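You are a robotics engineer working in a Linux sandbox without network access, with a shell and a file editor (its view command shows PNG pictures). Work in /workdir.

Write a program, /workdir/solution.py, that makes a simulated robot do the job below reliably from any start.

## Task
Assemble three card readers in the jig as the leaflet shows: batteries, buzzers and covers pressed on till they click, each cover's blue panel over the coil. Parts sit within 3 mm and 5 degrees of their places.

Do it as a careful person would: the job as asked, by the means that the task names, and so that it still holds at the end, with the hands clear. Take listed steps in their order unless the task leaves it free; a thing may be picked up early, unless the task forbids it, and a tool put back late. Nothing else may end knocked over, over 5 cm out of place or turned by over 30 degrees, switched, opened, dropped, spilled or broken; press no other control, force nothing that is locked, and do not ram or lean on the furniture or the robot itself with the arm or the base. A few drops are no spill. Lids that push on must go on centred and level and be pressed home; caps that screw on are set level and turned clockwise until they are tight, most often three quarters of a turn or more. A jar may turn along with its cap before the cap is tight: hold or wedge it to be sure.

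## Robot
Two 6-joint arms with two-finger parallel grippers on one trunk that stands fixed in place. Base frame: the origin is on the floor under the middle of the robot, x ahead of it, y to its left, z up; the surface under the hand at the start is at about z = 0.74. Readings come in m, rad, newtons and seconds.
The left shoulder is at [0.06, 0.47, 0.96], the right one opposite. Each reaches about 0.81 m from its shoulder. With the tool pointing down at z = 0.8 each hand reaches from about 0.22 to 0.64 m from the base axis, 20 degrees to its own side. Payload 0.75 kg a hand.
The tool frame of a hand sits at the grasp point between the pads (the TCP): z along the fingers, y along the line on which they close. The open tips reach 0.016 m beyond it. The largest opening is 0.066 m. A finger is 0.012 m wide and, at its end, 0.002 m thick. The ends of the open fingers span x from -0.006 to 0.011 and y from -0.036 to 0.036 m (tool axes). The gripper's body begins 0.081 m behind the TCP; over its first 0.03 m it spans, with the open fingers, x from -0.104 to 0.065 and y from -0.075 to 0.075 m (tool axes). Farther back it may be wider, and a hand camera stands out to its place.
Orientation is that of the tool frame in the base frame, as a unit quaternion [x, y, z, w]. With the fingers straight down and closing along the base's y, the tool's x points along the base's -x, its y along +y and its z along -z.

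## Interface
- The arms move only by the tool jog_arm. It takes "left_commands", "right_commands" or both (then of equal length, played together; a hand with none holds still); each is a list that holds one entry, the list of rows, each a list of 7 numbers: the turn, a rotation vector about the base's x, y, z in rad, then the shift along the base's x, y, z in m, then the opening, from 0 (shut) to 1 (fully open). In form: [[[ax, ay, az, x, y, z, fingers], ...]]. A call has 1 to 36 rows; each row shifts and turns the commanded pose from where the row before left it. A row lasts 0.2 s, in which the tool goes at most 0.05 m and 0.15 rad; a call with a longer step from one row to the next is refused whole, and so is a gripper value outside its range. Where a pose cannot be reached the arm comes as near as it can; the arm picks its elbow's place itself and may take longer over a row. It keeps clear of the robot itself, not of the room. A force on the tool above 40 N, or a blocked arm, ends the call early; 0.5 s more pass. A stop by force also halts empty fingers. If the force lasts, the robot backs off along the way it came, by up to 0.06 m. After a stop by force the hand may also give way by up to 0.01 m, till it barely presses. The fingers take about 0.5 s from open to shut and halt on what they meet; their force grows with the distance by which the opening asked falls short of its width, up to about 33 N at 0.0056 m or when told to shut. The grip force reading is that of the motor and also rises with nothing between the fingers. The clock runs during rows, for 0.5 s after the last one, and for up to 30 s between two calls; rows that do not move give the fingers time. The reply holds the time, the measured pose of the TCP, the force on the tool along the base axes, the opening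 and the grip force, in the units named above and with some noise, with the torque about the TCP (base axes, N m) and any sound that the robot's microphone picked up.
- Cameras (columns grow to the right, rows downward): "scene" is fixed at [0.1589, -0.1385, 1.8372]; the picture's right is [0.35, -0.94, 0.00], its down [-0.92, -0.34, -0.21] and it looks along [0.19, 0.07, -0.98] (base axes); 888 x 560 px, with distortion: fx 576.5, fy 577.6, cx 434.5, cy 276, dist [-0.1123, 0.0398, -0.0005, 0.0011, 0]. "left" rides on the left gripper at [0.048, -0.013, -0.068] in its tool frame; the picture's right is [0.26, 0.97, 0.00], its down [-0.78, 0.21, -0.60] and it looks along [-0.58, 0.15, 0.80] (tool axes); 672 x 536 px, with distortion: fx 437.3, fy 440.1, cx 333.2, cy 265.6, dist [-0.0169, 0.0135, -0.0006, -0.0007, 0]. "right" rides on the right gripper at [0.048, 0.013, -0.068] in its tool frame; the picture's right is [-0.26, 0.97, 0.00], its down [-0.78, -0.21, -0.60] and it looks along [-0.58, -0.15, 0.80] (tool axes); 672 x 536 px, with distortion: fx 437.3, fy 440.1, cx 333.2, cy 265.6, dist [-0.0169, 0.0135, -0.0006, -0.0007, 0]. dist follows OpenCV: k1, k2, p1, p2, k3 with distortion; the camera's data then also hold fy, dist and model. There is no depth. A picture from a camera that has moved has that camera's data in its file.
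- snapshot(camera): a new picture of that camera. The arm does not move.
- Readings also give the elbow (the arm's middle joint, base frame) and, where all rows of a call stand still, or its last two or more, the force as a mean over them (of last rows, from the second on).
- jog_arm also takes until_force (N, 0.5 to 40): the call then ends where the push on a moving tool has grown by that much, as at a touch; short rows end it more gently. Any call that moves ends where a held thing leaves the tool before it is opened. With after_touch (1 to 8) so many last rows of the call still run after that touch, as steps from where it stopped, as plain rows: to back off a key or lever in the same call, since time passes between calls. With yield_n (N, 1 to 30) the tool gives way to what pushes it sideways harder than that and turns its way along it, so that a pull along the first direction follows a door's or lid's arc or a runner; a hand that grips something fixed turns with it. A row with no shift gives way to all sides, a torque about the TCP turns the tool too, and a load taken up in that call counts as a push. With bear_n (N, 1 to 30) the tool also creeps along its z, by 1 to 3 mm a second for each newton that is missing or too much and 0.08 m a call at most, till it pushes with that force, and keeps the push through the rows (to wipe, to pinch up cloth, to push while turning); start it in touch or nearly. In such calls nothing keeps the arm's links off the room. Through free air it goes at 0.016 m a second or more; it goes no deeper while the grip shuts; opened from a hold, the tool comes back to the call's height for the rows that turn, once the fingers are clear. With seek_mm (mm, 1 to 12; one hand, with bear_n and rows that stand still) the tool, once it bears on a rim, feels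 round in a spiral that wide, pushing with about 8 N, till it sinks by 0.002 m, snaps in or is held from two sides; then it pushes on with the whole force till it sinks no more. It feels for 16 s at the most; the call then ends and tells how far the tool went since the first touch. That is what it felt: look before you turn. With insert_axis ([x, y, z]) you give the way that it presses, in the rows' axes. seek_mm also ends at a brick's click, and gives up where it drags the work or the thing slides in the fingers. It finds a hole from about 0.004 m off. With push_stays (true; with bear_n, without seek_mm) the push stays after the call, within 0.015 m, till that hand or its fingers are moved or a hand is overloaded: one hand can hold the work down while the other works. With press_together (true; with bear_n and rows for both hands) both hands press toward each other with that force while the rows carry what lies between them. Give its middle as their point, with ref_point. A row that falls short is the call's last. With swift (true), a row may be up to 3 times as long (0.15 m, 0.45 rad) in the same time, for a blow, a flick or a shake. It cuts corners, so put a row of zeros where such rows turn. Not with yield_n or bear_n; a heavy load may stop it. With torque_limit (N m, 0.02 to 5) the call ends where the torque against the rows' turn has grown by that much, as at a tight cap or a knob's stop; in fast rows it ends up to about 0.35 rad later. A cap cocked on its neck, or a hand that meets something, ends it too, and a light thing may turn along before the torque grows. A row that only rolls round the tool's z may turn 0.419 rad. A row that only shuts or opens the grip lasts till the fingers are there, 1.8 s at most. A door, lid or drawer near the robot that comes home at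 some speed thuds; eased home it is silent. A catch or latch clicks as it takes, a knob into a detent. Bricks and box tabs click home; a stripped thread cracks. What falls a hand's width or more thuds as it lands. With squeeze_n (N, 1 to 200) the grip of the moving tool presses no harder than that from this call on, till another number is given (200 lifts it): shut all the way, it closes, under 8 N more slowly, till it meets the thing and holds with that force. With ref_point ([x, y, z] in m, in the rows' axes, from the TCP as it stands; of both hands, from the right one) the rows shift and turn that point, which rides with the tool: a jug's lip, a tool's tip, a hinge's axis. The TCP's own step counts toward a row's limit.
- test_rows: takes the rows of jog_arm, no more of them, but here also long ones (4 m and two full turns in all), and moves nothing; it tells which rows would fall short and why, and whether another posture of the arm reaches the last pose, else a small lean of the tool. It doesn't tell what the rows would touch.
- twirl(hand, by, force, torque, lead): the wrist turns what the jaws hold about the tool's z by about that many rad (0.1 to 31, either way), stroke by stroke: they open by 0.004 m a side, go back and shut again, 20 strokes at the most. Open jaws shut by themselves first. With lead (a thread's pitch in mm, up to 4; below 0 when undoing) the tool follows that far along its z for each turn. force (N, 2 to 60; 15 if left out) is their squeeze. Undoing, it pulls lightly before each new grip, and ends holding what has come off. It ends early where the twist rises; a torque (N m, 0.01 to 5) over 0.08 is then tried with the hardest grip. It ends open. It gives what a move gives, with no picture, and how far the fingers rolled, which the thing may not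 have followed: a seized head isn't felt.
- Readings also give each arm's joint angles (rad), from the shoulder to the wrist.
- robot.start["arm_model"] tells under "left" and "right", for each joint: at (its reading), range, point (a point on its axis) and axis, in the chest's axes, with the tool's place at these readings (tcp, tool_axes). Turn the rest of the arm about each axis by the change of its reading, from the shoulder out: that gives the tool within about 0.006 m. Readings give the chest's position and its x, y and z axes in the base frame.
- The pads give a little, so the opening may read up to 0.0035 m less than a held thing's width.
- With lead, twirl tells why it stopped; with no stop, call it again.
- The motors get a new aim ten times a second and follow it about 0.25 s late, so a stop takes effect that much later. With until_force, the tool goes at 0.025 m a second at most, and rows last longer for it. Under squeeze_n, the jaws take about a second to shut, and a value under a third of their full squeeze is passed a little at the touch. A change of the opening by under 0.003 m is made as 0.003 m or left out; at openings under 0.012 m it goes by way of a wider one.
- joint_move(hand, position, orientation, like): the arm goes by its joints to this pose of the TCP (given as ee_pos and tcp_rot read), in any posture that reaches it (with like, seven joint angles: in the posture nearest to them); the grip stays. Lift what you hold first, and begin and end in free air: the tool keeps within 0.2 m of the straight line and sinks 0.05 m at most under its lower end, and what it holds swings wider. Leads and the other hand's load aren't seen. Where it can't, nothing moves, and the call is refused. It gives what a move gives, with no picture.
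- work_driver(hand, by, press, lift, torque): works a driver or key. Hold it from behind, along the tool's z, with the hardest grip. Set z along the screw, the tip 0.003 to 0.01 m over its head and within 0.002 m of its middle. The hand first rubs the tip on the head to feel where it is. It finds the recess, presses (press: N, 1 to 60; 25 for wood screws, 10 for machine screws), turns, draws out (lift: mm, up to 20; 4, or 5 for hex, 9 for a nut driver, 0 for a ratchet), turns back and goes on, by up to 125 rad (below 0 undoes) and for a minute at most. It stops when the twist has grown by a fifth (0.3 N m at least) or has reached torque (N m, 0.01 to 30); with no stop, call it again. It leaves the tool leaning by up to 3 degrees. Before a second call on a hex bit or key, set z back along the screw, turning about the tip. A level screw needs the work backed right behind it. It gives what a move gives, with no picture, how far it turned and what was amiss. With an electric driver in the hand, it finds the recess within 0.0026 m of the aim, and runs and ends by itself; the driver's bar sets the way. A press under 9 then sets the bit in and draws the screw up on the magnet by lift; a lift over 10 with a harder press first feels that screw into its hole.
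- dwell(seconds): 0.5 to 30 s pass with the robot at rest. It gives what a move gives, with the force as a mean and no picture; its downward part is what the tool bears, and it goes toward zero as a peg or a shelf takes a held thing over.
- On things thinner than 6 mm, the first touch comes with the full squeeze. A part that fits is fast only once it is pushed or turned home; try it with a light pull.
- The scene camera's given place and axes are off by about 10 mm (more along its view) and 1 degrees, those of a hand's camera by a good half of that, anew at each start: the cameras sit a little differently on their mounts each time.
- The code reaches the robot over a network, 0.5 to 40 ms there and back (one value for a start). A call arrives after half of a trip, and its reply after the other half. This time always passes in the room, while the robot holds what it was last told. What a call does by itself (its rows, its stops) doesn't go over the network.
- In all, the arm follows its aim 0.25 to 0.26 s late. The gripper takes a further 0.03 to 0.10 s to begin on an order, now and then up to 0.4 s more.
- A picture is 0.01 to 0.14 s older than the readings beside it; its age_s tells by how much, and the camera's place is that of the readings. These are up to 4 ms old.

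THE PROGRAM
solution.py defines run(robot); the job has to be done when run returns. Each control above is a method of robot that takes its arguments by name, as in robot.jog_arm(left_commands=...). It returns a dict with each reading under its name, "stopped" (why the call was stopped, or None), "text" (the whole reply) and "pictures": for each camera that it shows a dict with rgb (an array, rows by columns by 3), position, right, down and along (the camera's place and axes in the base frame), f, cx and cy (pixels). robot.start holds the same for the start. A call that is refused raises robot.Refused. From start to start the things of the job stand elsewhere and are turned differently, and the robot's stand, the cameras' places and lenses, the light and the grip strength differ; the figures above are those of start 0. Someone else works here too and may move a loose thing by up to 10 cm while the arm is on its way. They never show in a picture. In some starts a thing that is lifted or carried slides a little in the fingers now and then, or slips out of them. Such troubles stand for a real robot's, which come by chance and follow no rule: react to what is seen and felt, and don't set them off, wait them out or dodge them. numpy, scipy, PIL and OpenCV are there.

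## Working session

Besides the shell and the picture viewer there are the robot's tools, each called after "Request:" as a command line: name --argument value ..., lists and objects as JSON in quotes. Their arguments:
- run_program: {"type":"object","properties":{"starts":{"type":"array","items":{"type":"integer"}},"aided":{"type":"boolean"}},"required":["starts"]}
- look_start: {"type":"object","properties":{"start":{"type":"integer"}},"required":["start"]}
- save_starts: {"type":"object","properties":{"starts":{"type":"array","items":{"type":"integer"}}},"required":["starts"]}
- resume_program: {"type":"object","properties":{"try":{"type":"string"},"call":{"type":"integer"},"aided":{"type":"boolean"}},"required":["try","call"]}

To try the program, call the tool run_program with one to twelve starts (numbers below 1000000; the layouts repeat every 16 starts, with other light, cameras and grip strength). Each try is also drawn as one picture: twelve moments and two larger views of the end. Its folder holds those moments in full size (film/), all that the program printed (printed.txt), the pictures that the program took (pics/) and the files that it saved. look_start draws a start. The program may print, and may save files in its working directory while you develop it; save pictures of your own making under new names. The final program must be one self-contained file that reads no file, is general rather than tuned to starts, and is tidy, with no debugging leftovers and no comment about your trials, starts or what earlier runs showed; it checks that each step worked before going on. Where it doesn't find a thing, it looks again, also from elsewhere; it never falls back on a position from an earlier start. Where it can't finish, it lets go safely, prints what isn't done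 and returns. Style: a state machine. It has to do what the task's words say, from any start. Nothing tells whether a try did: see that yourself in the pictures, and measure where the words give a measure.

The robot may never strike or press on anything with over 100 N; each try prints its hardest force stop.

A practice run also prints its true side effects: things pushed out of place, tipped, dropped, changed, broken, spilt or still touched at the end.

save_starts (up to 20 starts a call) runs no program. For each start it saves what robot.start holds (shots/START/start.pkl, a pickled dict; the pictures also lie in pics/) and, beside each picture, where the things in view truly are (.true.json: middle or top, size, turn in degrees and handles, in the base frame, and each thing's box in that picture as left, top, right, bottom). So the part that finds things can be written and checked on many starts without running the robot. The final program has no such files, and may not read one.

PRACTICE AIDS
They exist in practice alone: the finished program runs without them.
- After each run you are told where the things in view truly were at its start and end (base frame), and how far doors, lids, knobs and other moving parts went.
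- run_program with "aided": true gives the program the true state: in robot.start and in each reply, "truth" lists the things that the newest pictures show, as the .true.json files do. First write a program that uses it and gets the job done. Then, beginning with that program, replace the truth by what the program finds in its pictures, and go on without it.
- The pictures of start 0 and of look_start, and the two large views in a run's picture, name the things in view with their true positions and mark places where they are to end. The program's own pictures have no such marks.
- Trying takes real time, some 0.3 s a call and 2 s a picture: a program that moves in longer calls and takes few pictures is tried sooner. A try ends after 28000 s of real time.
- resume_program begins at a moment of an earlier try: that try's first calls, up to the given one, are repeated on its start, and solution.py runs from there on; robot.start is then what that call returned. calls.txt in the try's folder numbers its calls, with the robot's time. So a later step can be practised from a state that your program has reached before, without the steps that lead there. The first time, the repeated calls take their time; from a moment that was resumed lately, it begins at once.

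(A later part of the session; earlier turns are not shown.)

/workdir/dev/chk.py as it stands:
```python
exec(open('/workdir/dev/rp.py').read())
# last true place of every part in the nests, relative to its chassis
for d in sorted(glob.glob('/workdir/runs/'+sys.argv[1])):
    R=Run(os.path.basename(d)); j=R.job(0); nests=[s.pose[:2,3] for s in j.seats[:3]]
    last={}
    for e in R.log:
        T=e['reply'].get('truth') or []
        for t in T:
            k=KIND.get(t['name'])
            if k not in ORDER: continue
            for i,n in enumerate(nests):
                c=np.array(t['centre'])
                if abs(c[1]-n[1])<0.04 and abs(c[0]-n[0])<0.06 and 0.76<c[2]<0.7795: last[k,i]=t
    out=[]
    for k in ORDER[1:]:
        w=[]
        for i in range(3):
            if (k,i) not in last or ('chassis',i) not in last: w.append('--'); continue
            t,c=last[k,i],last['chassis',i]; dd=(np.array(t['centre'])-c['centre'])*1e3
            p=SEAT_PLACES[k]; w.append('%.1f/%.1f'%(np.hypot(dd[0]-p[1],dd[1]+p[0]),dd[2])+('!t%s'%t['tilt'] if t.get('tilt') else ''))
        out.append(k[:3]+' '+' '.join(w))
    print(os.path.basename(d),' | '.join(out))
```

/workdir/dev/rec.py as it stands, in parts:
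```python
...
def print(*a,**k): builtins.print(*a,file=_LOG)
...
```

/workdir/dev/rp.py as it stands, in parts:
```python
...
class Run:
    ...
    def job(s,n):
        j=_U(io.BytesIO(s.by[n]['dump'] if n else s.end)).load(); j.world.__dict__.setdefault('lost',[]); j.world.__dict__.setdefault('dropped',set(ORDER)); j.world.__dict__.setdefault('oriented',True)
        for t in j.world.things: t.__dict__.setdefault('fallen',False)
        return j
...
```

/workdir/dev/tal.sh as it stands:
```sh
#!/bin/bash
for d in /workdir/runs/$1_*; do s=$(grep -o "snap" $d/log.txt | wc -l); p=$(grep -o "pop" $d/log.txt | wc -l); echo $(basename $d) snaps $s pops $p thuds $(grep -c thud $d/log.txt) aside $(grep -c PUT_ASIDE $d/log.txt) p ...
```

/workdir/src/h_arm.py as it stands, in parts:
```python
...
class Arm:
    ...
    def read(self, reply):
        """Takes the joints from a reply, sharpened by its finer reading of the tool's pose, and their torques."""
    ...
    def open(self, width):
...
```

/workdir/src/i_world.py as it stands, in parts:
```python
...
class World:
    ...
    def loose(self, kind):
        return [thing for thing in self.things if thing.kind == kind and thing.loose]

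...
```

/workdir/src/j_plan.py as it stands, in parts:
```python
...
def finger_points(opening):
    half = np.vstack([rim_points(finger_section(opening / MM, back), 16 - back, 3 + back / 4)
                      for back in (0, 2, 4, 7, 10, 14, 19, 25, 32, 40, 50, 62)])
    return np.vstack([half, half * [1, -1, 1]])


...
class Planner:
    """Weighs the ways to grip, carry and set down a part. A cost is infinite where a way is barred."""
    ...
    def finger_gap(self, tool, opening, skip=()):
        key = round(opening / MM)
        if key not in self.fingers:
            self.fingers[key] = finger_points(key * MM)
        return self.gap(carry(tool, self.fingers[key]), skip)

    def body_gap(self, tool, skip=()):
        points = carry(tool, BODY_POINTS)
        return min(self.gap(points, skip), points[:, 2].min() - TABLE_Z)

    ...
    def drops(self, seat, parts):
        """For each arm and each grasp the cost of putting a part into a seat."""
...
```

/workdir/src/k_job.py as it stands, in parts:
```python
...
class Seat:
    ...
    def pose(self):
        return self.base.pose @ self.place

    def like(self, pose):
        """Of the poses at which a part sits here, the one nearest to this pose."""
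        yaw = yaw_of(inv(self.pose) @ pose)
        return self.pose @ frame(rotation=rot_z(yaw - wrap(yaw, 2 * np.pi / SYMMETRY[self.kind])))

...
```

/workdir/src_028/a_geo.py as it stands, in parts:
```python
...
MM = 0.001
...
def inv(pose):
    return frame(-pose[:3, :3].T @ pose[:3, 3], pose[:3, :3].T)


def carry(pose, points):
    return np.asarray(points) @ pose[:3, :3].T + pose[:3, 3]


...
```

```bash
cd /workdir; dev/tal.sh 035; python3 dev/chk.py '035*'; ./pl 035_start193 | grep -n -E '^\[#' | grep -A8 'batt' | cut -c1-120 | head -60
```

```text
035_start182 snaps 9 pops 0 thuds 0 aside 0 press 3 search 0 trouble 0
035_start183 snaps 9 pops 0 thuds 0 aside 0 press 4 search 0 trouble 0
035_start184 snaps 9 pops 0 thuds 0 aside 0 press 3 search 0 trouble 0
035_start185 snaps 9 pops 0 thuds 0 aside 0 press 3 search 0 trouble 2
035_start186 snaps 9 pops 0 thuds 0 aside 0 press 3 search 0 trouble 0
035_start187 snaps 9 pops 0 thuds 0 aside 0 press 3 search 0 trouble 0
035_start188 snaps 9 pops 0 thuds 0 aside 0 press 4 search 0 trouble 1
035_start189 snaps 9 pops 0 thuds 0 aside 0 press 3 search 1 trouble 0
035_start190 snaps 9 pops 0 thuds 0 aside 0 press 3 search 1 trouble 0
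035_start191 snaps 9 pops 0 thuds 0 aside 0 press 3 search 0 trouble 0
035_start192 snaps 9 pops 0 thuds 0 aside 0 press 3 search 0 trouble 0
035_start193 snaps 3 pops 0 thuds 1 aside 0 press 0 search 7 trouble 21
035_start182 boa 1.0/8.0 0.0/8.0 1.0/8.0 | bat 0.5/8.0 0.5/8.0 0.5/8.0 | buz 0.5/7.0 0.5/7.0 0.5/7.0 | cov 0.0/11.0 0.0/11.0 0.0/11.0
035_start183 boa 1.0/8.0 0.0/8.0 1.0/8.0 | bat 0.5/8.0 0.5/8.0 0.5/8.0 | buz 0.5/7.0 0.5/7.0 1.2/7.0 | cov 0.0/11.0 0.0/11.0 0.0/11.0
035_start184 boa 0.0/8.0 0.0/8.0 0.0/8.0 | bat 0.5/8.0 0.5/8.0 0.5/8.0 | buz 0.5/7.0 0.5/7.0 0.5/7.0 | cov 0.0/11.0 0.0/11.0 0.0/11.0
035_start185 boa 0.0/8.0 0.0/8.0 1.0/8.0 | bat 1.0/8.0 0.5/8.0 0.5/8.0 | buz 0.5/7.0 0.5/7.0 0.5/7.0 | cov 0.0/11.0 0.0/11.0 0.0/11.0
035_start186 boa 0.0/8.0 0.0/8.0 1.0/8.0 | bat 0.5/8.0 0.5/8.0 0.5/8.0 | buz 0.5/7.0 0.5/7.0 1.2/7.0 | cov 0.0/11.0 0.0/11.0 0.0/11.0
035_start187 boa 0.0/8.0 0.0/8.0 1.0/8.0 | bat 0.5/8.0 0.5/8.0 0.5/8.0 | buz 0.5/7.0 0.5/7.0 0.5/7.0 | cov 0.0/11.0 0.0/11.0 0.0/11.0
035_start188 boa 1.4/8.0 1.0/8.0 1.0/8.0 | bat 0.5/8.0 0.5/8.0 0.5/8.0 | buz 0.5/7.0 0.5/7.0 0.5/7.0 | cov 0.0/11.0 0.0/11.0 0.0/11.0
035_start189 boa 1.0/8.0 0.0/8.0 0.0/8.0 | bat 0.5/8.0 0.5/8.0 0.5/8.0 | buz 0.5/7.0 0.5/7.0 1.8/7.0 | cov 0.0/11.0 0.0/11.0 0.0/11.0
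035_start190 boa 0.0/8.0 0.0/8.0 1.4/8.0 | bat 1.2/8.0 0.5/8.0 0.5/8.0 | buz 0.5/7.0 0.5/7.0 0.5/7.0 | cov 0.0/11.0 0.0/11.0 0.0/11.0
035_start191 boa 0.0/8.0 0.0/8.0 0.0/8.0 | bat 0.5/8.0 0.5/8.0 0.5/8.0 | buz 0.5/7.0 0.5/7.0 0.5/7.0 | cov 0.0/11.0 0.0/11.0 0.0/11.0
035_start192 boa 0.0/8.0 0.0/8.0 1.4/8.0 | bat 0.5/8.0 1.2/8.0 0.5/8.0 | buz 0.5/7.0 0.5/7.0 0.5/7.0 | cov 0.0/11.0 0.0/11.0 0.0/11.0
035_start193 boa 0.0/7.0!t3 0.0/8.0 1.4/8.0 | bat 0.5/7.0!t3 0.5/8.0 0.5/8.0 | buz 4.6/-7.0 -- -- | cov -- -- --
202:[#337 370s] APPROACH left batt(372,124) pitch 0 -> nest 0 cost 0.0
204:[#340 381s] GRIP 
213:[#355 392s] BRING 
214:[#356 395s] INSERT 
230:[#382 423s] INSPECT 
237:[#383 423s] APPROACH left batt(266,83) pitch 5 -> nest 1 cost 0.1
241:[#386 434s] SEARCH 
246:[#389 443s] SEARCH 
250:[#391 449s] VISIT 
253:[#393 456s] SEARCH 
261:[#395 463s] SEARCH 
264:[#397 469s] SEARCH 
266:[#399 476s] APPROACH right batt(586,-260) pitch -15 -> nest 2 cost 0.3
268:[#402 483s] GRIP 
278:[#418 496s] BRING 
279:[#419 500s] INSERT 
296:[#447 525s] INSPECT 
299:[#448 525s] SEARCH 
301:[#450 530s] SEARCH 
307:[#452 534s] VISIT 
313:[#455 546s] APPROACH left batt(265,83) pitch 10 -> nest 1 cost 0.1
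315:[#457 549s] GRIP 
324:[#471 559s] BRING 
325:[#472 563s] INSERT 
342:[#499 590s] INSPECT 
345:[#500 590s] VISIT 
354:[#502 593s] APPROACH left buzz(316,48) pitch 0 -> nest 0 cost 0.3
356:[#504 598s] GRIP 
366:[#520 610s] BRING 
```

```bash
cd /workdir && ./pl 035_start193 | sed -n '202,252p' | cut -c1-170; python3 - <<'E'
import pickle
d=pickle.load(open('runs/035_start193/log.pkl','rb'))
for e in d['log']:
    r=e['reply']
    if 372<=e['n']<=386: print(e['n'],e['kind'],r.get('left_gripper_width'),r.get('left_grip_force'),r.get('left_ee_pos'),r.get('left_force'),r.get('heard'),[(t['name'][-6:],t['centre']) for t in r.get('truth',[]) if abs(t['centre'][1]-0.15)<0.03] if e['kind']=='snapshot' else '')
E
cat dev/z9.py; python3 dev/z9.py 2 035_start193:354 035_start193:357 035_start193:383 035_start193:386
```

```text
[#337 370s] APPROACH left batt(372,124) pitch 0 -> nest 0 cost 0.0
 look #340 l: jig q0.73 s7, chas q0.61 s1, batt q1.00 s1
[#340 381s] GRIP 
 line [0.3 0.6 0.3 -0.1 -0.0 -0.0]
 lower 3 h-0.1 [-0.1 -0.6 0.1 -0.2 -0.1 -0.1]
 lower 1 h0.4 [-0.1 0.0 -0.4 -0.1 -0.1 -0.1]
 lower 4 h-0.4 [-0.1 -0.0 0.4 -0.3 -0.2 -0.1]
 open 0.0 -> 30.8
 line [-0.0 -0.3 -0.3 -0.1 -0.1 -0.1]
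 held #355 q0.93 n154 s0 [0.1 -0.2 -0.2 -0.1 0.0 -0.1]
 look #355 l: batt q0.93 s0
[#355 392s] BRING 
[#356 395s] INSERT 
 look #357 l: jig q0.74 s2, chas q0.66 s2, boar q0.96 s1
 line [0.3 -0.4 2.3 -0.0 -0.2 0.1]
 lower 2 h-1.9 [1.0 -0.9 1.9 -0.2 -0.5 0.1]
 look #363 l: jig q0.72 s1, chas q0.67 s0, boar q0.89 s1
 line [0.6 -0.3 -0.6 0.1 -0.0 0.1]
 lower 2 h-0.0 [0.0 0.1 0.0 0.1 -0.0 0.1]
 lower 6 h2.6 [-0.0 -0.0 -2.8 -0.0 -0.3 0.2]
 lean 7 [0.1 0.1 1.0] [-1.9 1.7 11.5] b9 [0.0 0.0]
 lean 11 [0.2 0.2 0.7] [-5.6 4.3 16.6] b15 [-0.1 -0.0]
 #376 None ['heard: snap']
 lean 14 [-0.2 -0.0 -0.2] [-2.1 0.9 17.6] b15 [-0.2 -0.1]
 lean 0 [-0.3 -0.0 0.2] [-0.5 0.2 0.3] b-2 [0.0 0.0]
 open 34.0 -> 35.6
 line [0.3 0.4 0.3 -0.2 -0.3 0.3]
 line [-0.2 0.3 -0.5 -0.0 -0.1 -0.1]
[#382 423s] INSPECT 
 unseen #383 chas(506,155)
 unseen #383 jig(506,66)
 unseen #383 chas(506,155)
 unseen #383 boar(529,155)
 look #383 l: batt q0.61 s5
 offset [10.4 1.9 4.4 1.1 7.6 1.1]
[#383 423s] APPROACH left batt(266,83) pitch 5 -> nest 1 cost 0.1
 unseen #386 batt(266,83)
 forget batt(266,83)
 look #386 l: 
[#386 434s] SEARCH 
 unseen #389 batt(474,178)
 unseen #389 buzz(317,48)
 forget buzz(317,48)
 look #389 l: jig q0.54 s1
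[#389 443s] SEARCH 
 look #391 l: jig q0.77 s2, chas q0.67 s0, chas q0.70 s0, boar q0.84 s0, boar q0.85 s0, cove q1.00 s0
 new batt(266,81) batt q0.80 s1 z-5 t3 FALLEN
 new buzz(318,47) buzz q0.99 s0 z-3 t1 FALLEN
[#391 449s] VISIT 
 forget batt(266,81)
 look #393 l: buzz q0.94 s1
372 jog_arm 0.0308 32.9 [0.4785, 0.1633, 0.7916] [-8.0, 5.7, 10.5] None 
373 jog_arm 0.0308 33.2 [0.4781, 0.1636, 0.7918] [-7.1, 4.5, 3.0] None 
374 jog_arm 0.0308 32.8 [0.4781, 0.1635, 0.7915] [-1.9, 1.7, 11.5] None 
375 jog_arm 0.0308 33.2 [0.4783, 0.1634, 0.7912] [-5.6, 4.3, 16.6] None 
376 jog_arm 0.0308 32.8 [0.4781, 0.1638, 0.7903] [-2.1, 0.9, 17.6] snap 
377 jog_arm 0.0308 33.0 [0.4781, 0.1638, 0.7907] [-0.5, 0.2, 0.3] None 
378 jog_arm 0.0356 5.4 [0.4785, 0.1641, 0.791] [0.7, 0.2, 0.1] None 
379 jog_arm 0.0382 0.0 [0.4783, 0.164, 0.791] [-0.5, 1.4, 0.1] None 
380 jog_arm 0.0384 0.1 [0.4776, 0.1639, 0.7937] [0.5, -1.1, -6.3] None 
381 jog_arm 0.0384 0.1 [0.4784, 0.1633, 0.7962] [2.4, -1.5, -5.4] None 
382 jog_arm 0.0384 0.0 [0.4782, 0.1634, 0.8265] [4.6, -3.3, -5.8] None 
383 snapshot None None None None None [('hassis', [0.508, 0.149, 0.801]), (' board', [0.53, 0.15, 0.809]), ('y pack', [0.478, 0.161, 0.811])]
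384 jog_arm 0.0445 0.0 [0.2811, 0.0785, 0.8034] [5.5, -8.9, -4.7] None 
385 jog_arm 0.0445 0.1 [0.2634, 0.0771, 0.8014] [2.5, -4.3, -5.9] None 
386 snapshot None None None None None [(' board', [0.296, 0.127, 0.784])]
exec(open('/workdir/dev/rp.py').read())
ims=[]
for a in sys.argv[2:]:
    r,n=a.split(':'); im=Run(r).pic(int(n))[1]['rgb'][:,:,::-1].copy(); cv2.putText(im,a,(5,25),0,0.7,(0,0,255),2); ims.append(im)
grid(ims,int(sys.argv[1]),'z9.png',w=660)Traceback (most recent call last):
  File "/workdir/dev/z9.py", line 4, in <module>
    r,n=a.split(':'); im=Run(r).pic(int(n))[1]['rgb'][:,:,::-1].copy(); cv2.putText(im,a,(5,25),0,0.7,(0,0,255),2); ims.append(im)
                         ~~~~~~~~~~^^^^^^^^
  File "<string>", line 20, in pic
KeyError: 'camera'
```

View /workdir/v/z9.png

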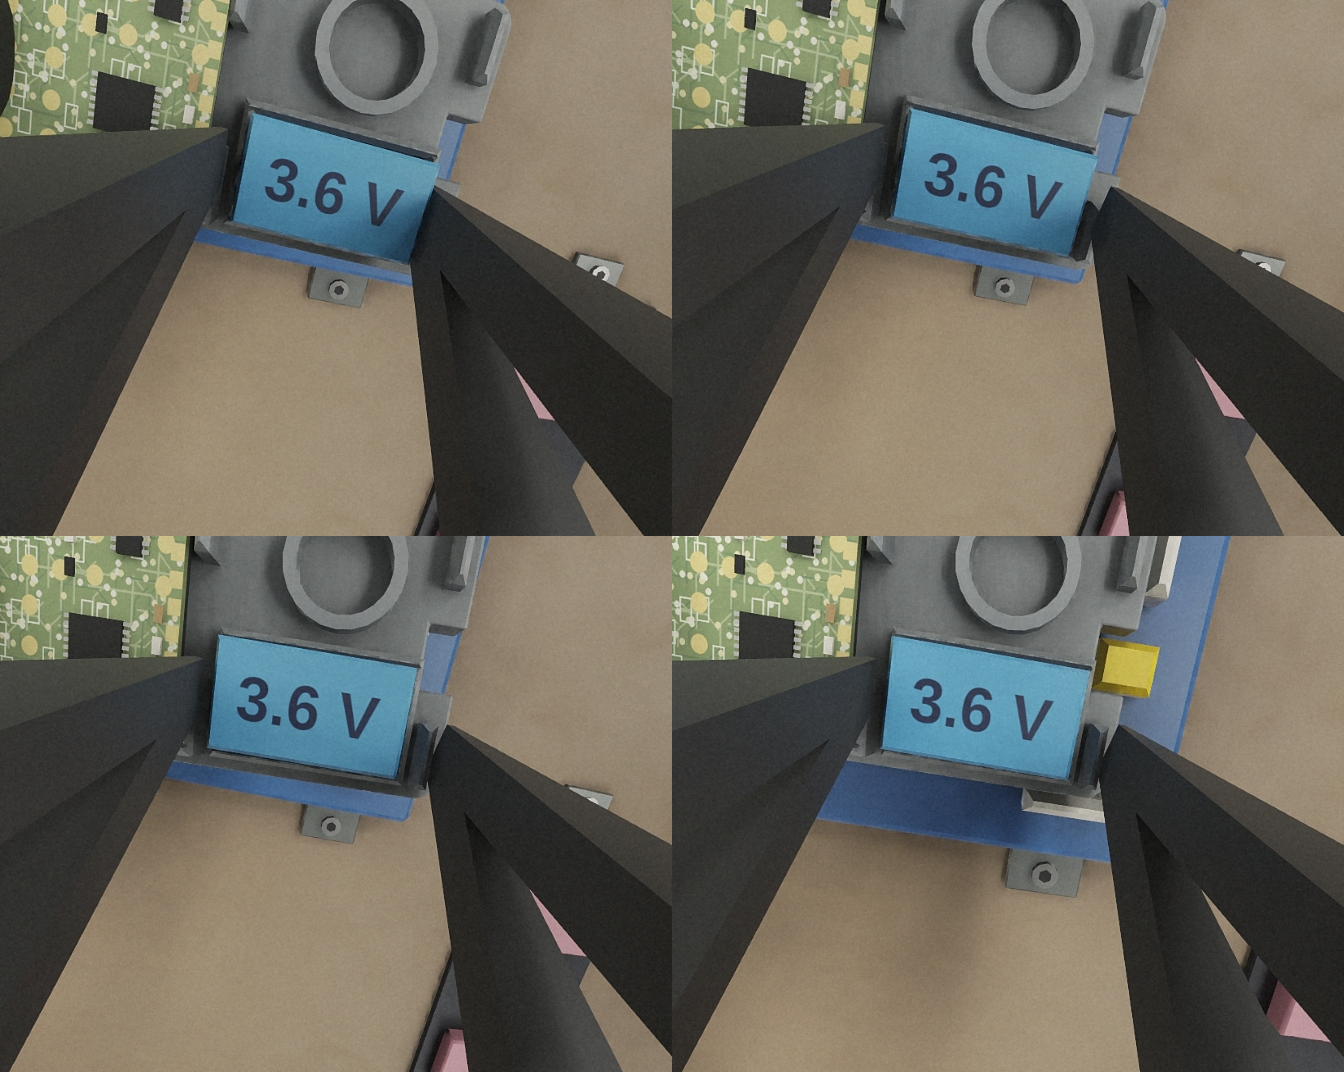

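```bash
cd /workdir && cat > dev/w7.py <<'E'
exec(open('/workdir/dev/rp.py').read())
from multiprocessing import Pool
def one(d):
    name=os.path.basename(d); R=Run(name); out=[]
    for a,b in zip(R.snaps,R.snaps[1:]):
        if (R.by[a]['state'],R.by[b]['state'])!=('insert','inspect'): continue
        j=R.job(a); m=j.move; p=m.part; h=m.arm.name
        if p.kind!='battery' or m.grasp.width<0.03: continue
        F=carry(inv(p.value),finger_points(m.grasp.width)); seq=[]
        far=(inv(m.seat.pose)@m.seat.like(p.pose))[1,1]
        tips=[F[F[:,1]*far*s>0][:,2].min()*1e3 for s in(1,-1)]
        for k in range(a+1,b):
            e=R.by[k]
            if e['kind']!='jog_arm': continue
            g=e['args'][h+'_commands'][0][-1][6]; r=e['reply']
            if g>0: seq.append('%.0f>%.1f/%.1f'%(g*66,r[h+'_gripper_width']*1e3,r[h+'_grip_force']))
            else: z=r[h+'_ee_pos'][2]; w0=r[h+'_gripper_width']*1e3
        out.append('%s:%d %s tips %.1f %.1f pitch %3.0f w%.1f '%(name[-3:],b,h[0],*tips,np.degrees(np.arcsin(-m.grasp.held[2,0])),w0)+' '.join(seq))
    return out
ds=[d for p in sys.argv[1:] for d in sorted(glob.glob(f'/workdir/runs/{p}_*'))]
with Pool(2) as P: print('\n'.join(sum(P.map(one,ds,1),[])))
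E
python3 dev/w7.py 035; python3 dev/z9.py 2 035_start193:355 035_start193:363 035_start193:383 035_start193:386
```

```text
182:487 r tips 7.6 7.5 pitch   0 w31.0 34>33.8/0.0 34>33.8/0.1 38>37.8/0.0 38>37.8/0.0
182:529 r tips 7.6 7.5 pitch  -5 w31.0 34>33.8/0.0 34>33.8/0.0 38>37.8/0.1 38>37.8/0.2
182:570 r tips 7.5 8.3 pitch -10 w31.0 34>33.8/0.1 34>33.8/0.1 38>37.8/0.1 38>37.8/0.1
183:445 r tips 6.7 6.7 pitch   0 w30.8 34>33.8/0.4 34>34.0/0.6 38>38.1/0.0 38>38.1/0.1
183:487 r tips 7.0 7.2 pitch   0 w30.8 34>33.8/0.0 34>33.8/0.1 38>37.7/0.0 38>37.7/0.0
183:562 r tips 4.1 4.3 pitch -20 w30.8 40>39.8/0.1 40>39.8/0.0
184:368 r tips 7.9 7.9 pitch  -5 w30.7 34>33.9/0.1 34>33.9/0.0 38>37.7/0.0 38>37.7/0.1
184:457 r tips 8.6 8.9 pitch -30 w30.7 38>37.7/0.0 38>37.7/0.1
185:480 r tips 5.0 5.1 pitch   0 w30.9 34>33.9/0.0 34>33.9/0.0 38>37.9/0.0 38>37.9/0.1
185:519 l tips 7.2 7.4 pitch  -5 w30.9 34>33.9/0.0 34>33.9/0.1 38>37.9/0.0 38>37.9/0.0
185:567 r tips 7.5 8.0 pitch -15 w30.9 34>33.9/0.1 34>33.9/0.0 38>37.9/0.0 38>37.9/0.2
186:442 l tips 7.6 8.0 pitch   0 w30.9 34>33.9/0.0 34>33.9/0.1 38>37.9/0.0 38>37.9/0.0
186:484 r tips 7.9 7.9 pitch   0 w30.9 34>33.9/0.0 34>33.9/0.0 38>37.9/0.0 38>37.9/0.1
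186:541 l tips 7.4 7.6 pitch  -5 w30.9 34>33.9/0.1 34>33.9/0.1 38>37.9/0.1 38>37.9/0.1
187:527 r tips 7.5 7.5 pitch   0 w30.8 34>33.8/0.3 34>33.8/0.1 38>37.8/0.1 38>37.8/0.1
187:575 r tips 6.0 6.0 pitch -25 w30.8 38>37.8/0.0 38>37.8/0.0
187:713 r tips 7.8 8.2 pitch -25 w30.8 38>37.8/0.1 38>37.8/0.0
188:530 r tips 7.7 7.7 pitch   0 w31.0 34>33.9/0.0 34>33.9/0.1 38>38.0/0.1 38>38.0/0.0
188:573 r tips 7.1 7.4 pitch   5 w31.0 38>38.0/0.1 38>38.0/0.1
188:632 r tips 6.9 7.1 pitch  15 w31.0 34>33.9/0.1 34>33.9/0.0 38>38.0/0.1 38>38.0/0.1
189:462 r tips 6.8 6.8 pitch   0 w30.7 34>33.9/0.1 34>33.9/0.0 38>37.7/0.0 38>37.7/0.0
189:507 r tips 7.2 7.2 pitch -10 w30.7 44>43.8/0.1 44>43.8/0.1
190:463 r tips 7.6 7.8 pitch   0 w30.8 34>33.8/0.0 34>33.8/0.0 38>37.8/0.0 38>37.8/0.1
190:509 r tips 7.2 7.7 pitch -20 w30.8 34>33.8/0.0 34>34.0/1.3 38>38.2/0.1 38>38.2/0.1
191:435 r tips 7.0 7.0 pitch   0 w30.8 34>33.8/0.1 34>33.8/0.0 38>37.8/0.0 38>37.8/0.1
191:473 l tips 6.4 6.2 pitch   5 w30.8 34>33.8/0.2 34>33.8/0.3 38>37.9/0.1 38>37.9/0.1
191:514 l tips 7.5 7.7 pitch -30 w30.8 34>33.8/0.1 34>33.8/0.1 38>37.8/0.0 38>37.8/0.2
192:409 r tips 8.1 8.0 pitch   0 w30.8 34>34.0/0.0 34>34.0/0.1 38>38.0/0.0 38>38.0/0.1
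192:457 l tips 9.3 9.9 pitch  -5 w30.8 34>34.0/0.1 34>34.0/0.1 38>38.0/0.2 38>38.0/0.1
192:496 r tips 8.0 8.1 pitch -15 w30.8 38>38.0/0.1 38>38.0/0.2
193:383 l tips 7.1 7.2 pitch   0 w30.8 34>35.6/5.4 39>38.2/0.0 39>38.4/0.1 38>38.4/0.1 38>38.4/0.0
193:448 r tips 7.6 8.7 pitch -15 w30.8 34>34.2/1.2 34>33.7/0.0 38>37.8/0.1 38>37.8/0.0
193:500 l tips 7.2 7.0 pitch  10 w30.8 34>33.7/0.1 34>33.7/0.0 38>37.8/0.0 38>37.8/0.2
```

View /workdir/v/z9.png

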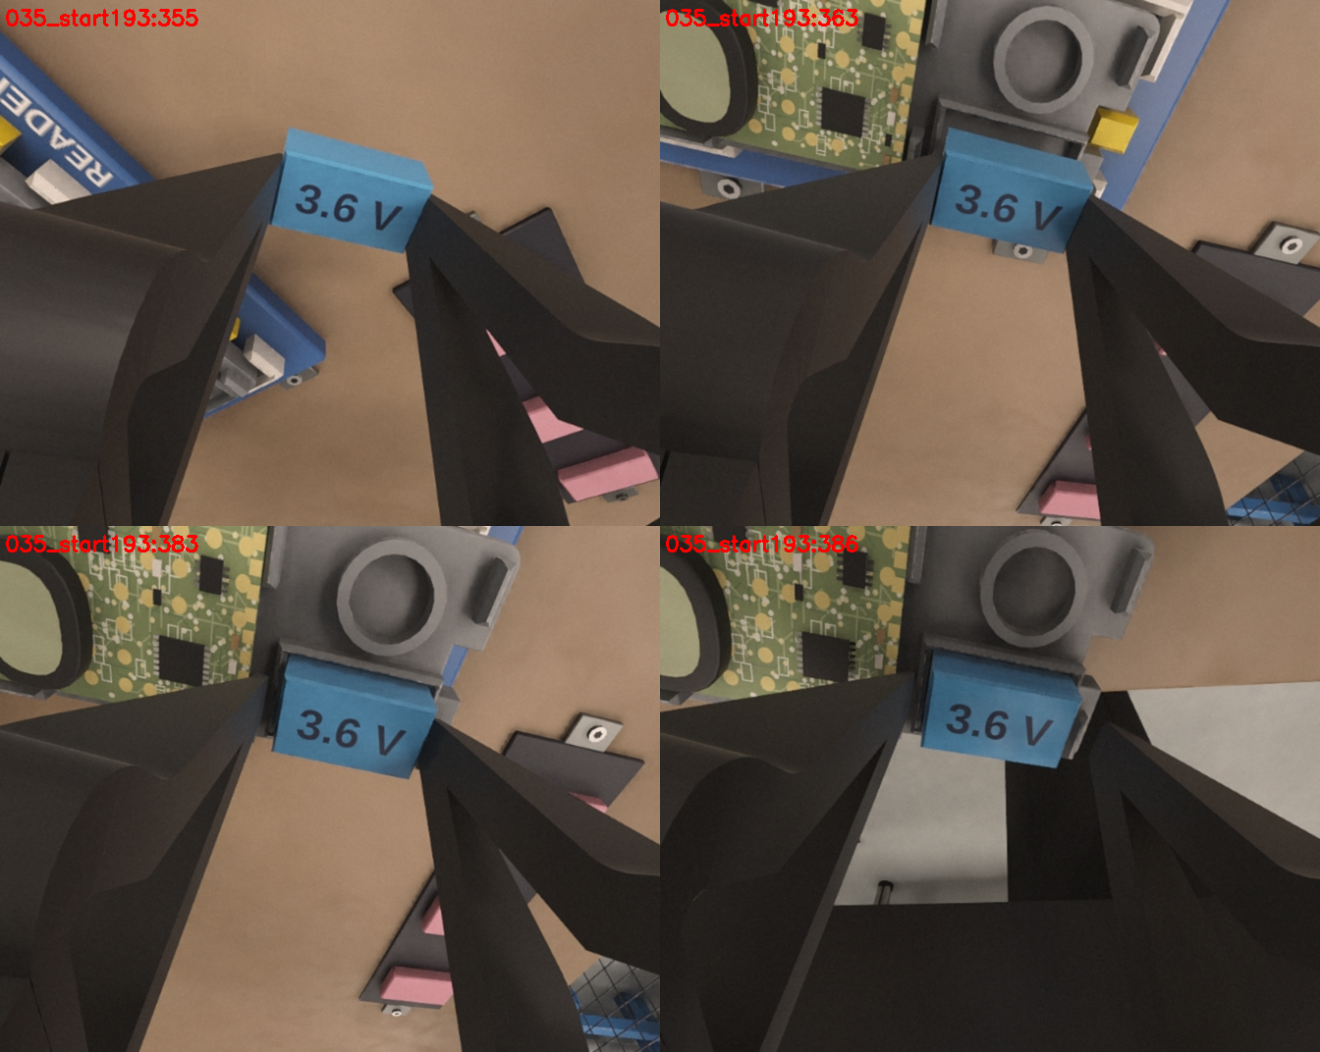

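```bash
cd /workdir && cat > dev/w8.py <<'E'
exec(open('/workdir/dev/rp.py').read())
from multiprocessing import Pool
def fits(spare):
    def f(self, tool, width, skip, margin=0.4 * MM):
        return self.body_gap(tool, skip) > 3.6 * MM + margin and all(self.finger_gap(tool, width + s, skip) > margin for s in (0, spare))
    return f
def one(d):
    name=os.path.basename(d); R=Run(name); out=[]; seen=set()
    for n in R.snaps:
        if R.by[n]['state']!='approach': continue
        j=R.job(n); k=j.move.part.kind
        if k in seen: continue
        seen.add(k); P=Planner(j.world); row=[]
        for sp in (4,8):
            Planner.fits_seat=fits(sp*MM); w=[]
            for s in j.seats:
                if s.kind==k and not s.done:
                    D=P.drops(s,j.world.loose(k)); a,g=np.unravel_index(np.argmin(D),D.shape); G=P.grasps[k][g]
                    w.append('%.1f'%D[a,g]+('/%.0f/%.0f'%(G.width*1e3,np.degrees(np.arcsin(-G.held[2,0]))) if k=='battery' else ''))
            row.append(' '.join(w))
        if row[0]!=row[1]: out.append('%s %s'%(k[:4],' => '.join(row)))
    return '%s (%.0f,%.0f) '%(name[-3:],*(j.world.jig.pose[:2,3]*1e3))+' | '.join(out)
ds=[d for p in sys.argv[1:] for d in sorted(glob.glob(f'/workdir/runs/{p}'))]
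with Pool(2) as P: print('\n'.join(P.map(one,ds,1)))
E
export OMP_NUM_THREADS=1 OPENBLAS_NUM_THREADS=1; time python3 dev/w8.py '035_*' '028_start17[89]' '028_start18[01]'
```

```text
182 (458,-93) batt 0.0/32/-5 0.0/32/0 0.0/32/0 => 0.4/18/-10 0.3/18/0 0.3/18/0
183 (511,-146) batt 0.1/32/-10 0.0/32/0 0.0/32/0 => 0.4/18/-10 0.3/18/0 0.3/18/0
184 (453,61) batt 0.0/32/0 0.0/32/0 0.0/32/-5 => 0.3/18/0 0.3/18/0 0.3/18/-5
185 (506,-34) batt 0.0/32/-5 0.2/32/-15 0.0/32/0 => 0.3/18/-5 0.5/18/-15 0.3/18/0
186 (460,11) batt 0.0/32/0 0.0/32/-5 0.0/32/0 => 0.3/18/0 0.3/18/-5 0.3/18/0
187 (557,-139) batt 0.6/32/-25 0.0/32/-5 0.0/32/0 => 0.8/18/-25 0.3/18/-5 0.3/18/0
188 (465,-92) batt 0.1/32/-5 0.0/32/0 0.0/32/0 => 0.4/18/-10 0.3/18/0 0.3/18/0
189 (508,-45) batt 0.0/32/-5 0.1/32/-10 0.0/32/0 => 0.3/18/-5 0.5/18/-15 0.3/18/0
190 (559,-83) batt 1.2/32/-35 0.3/32/-20 0.0/32/0 => 1.4/18/-35 0.5/18/-15 0.3/18/0
191 (507,-41) batt 0.0/32/-5 0.2/32/-10 0.0/32/0 => 0.3/18/-5 0.5/18/-15 0.3/18/0
192 (513,-45) batt 0.0/32/-5 0.2/32/-15 0.0/32/0 => 0.3/18/-5 0.5/18/-15 0.3/18/0 | buzz 0.4 0.3 0.3 => 0.4 0.4 0.3
193 (506,65) batt 0.0/32/0 0.0/32/0 0.3/32/-15 => 0.3/18/0 0.3/18/0 0.6/18/-20
178 (514,58) batt 0.0/32/0 0.0/32/-5 0.3/32/-20 => 0.3/18/0 0.3/18/-5 0.6/18/-20
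179 (514,5) batt 0.0/32/0 0.3/32/-15 0.0/32/-5 => 0.3/18/0 0.6/18/-20 0.3/18/-5
180 (554,-33) batt 0.3/32/-15 0.8/32/-30 0.1/32/-5 => 0.5/18/-15 1.0/18/-30 0.3/18/-5
181 (506,-97) batt 0.3/32/-20 0.0/32/0 0.0/32/0 => 0.7/18/-20 0.3/18/0 0.3/18/0
real	2m22.613s
user	4m41.519s
sys	0m0.294s
```

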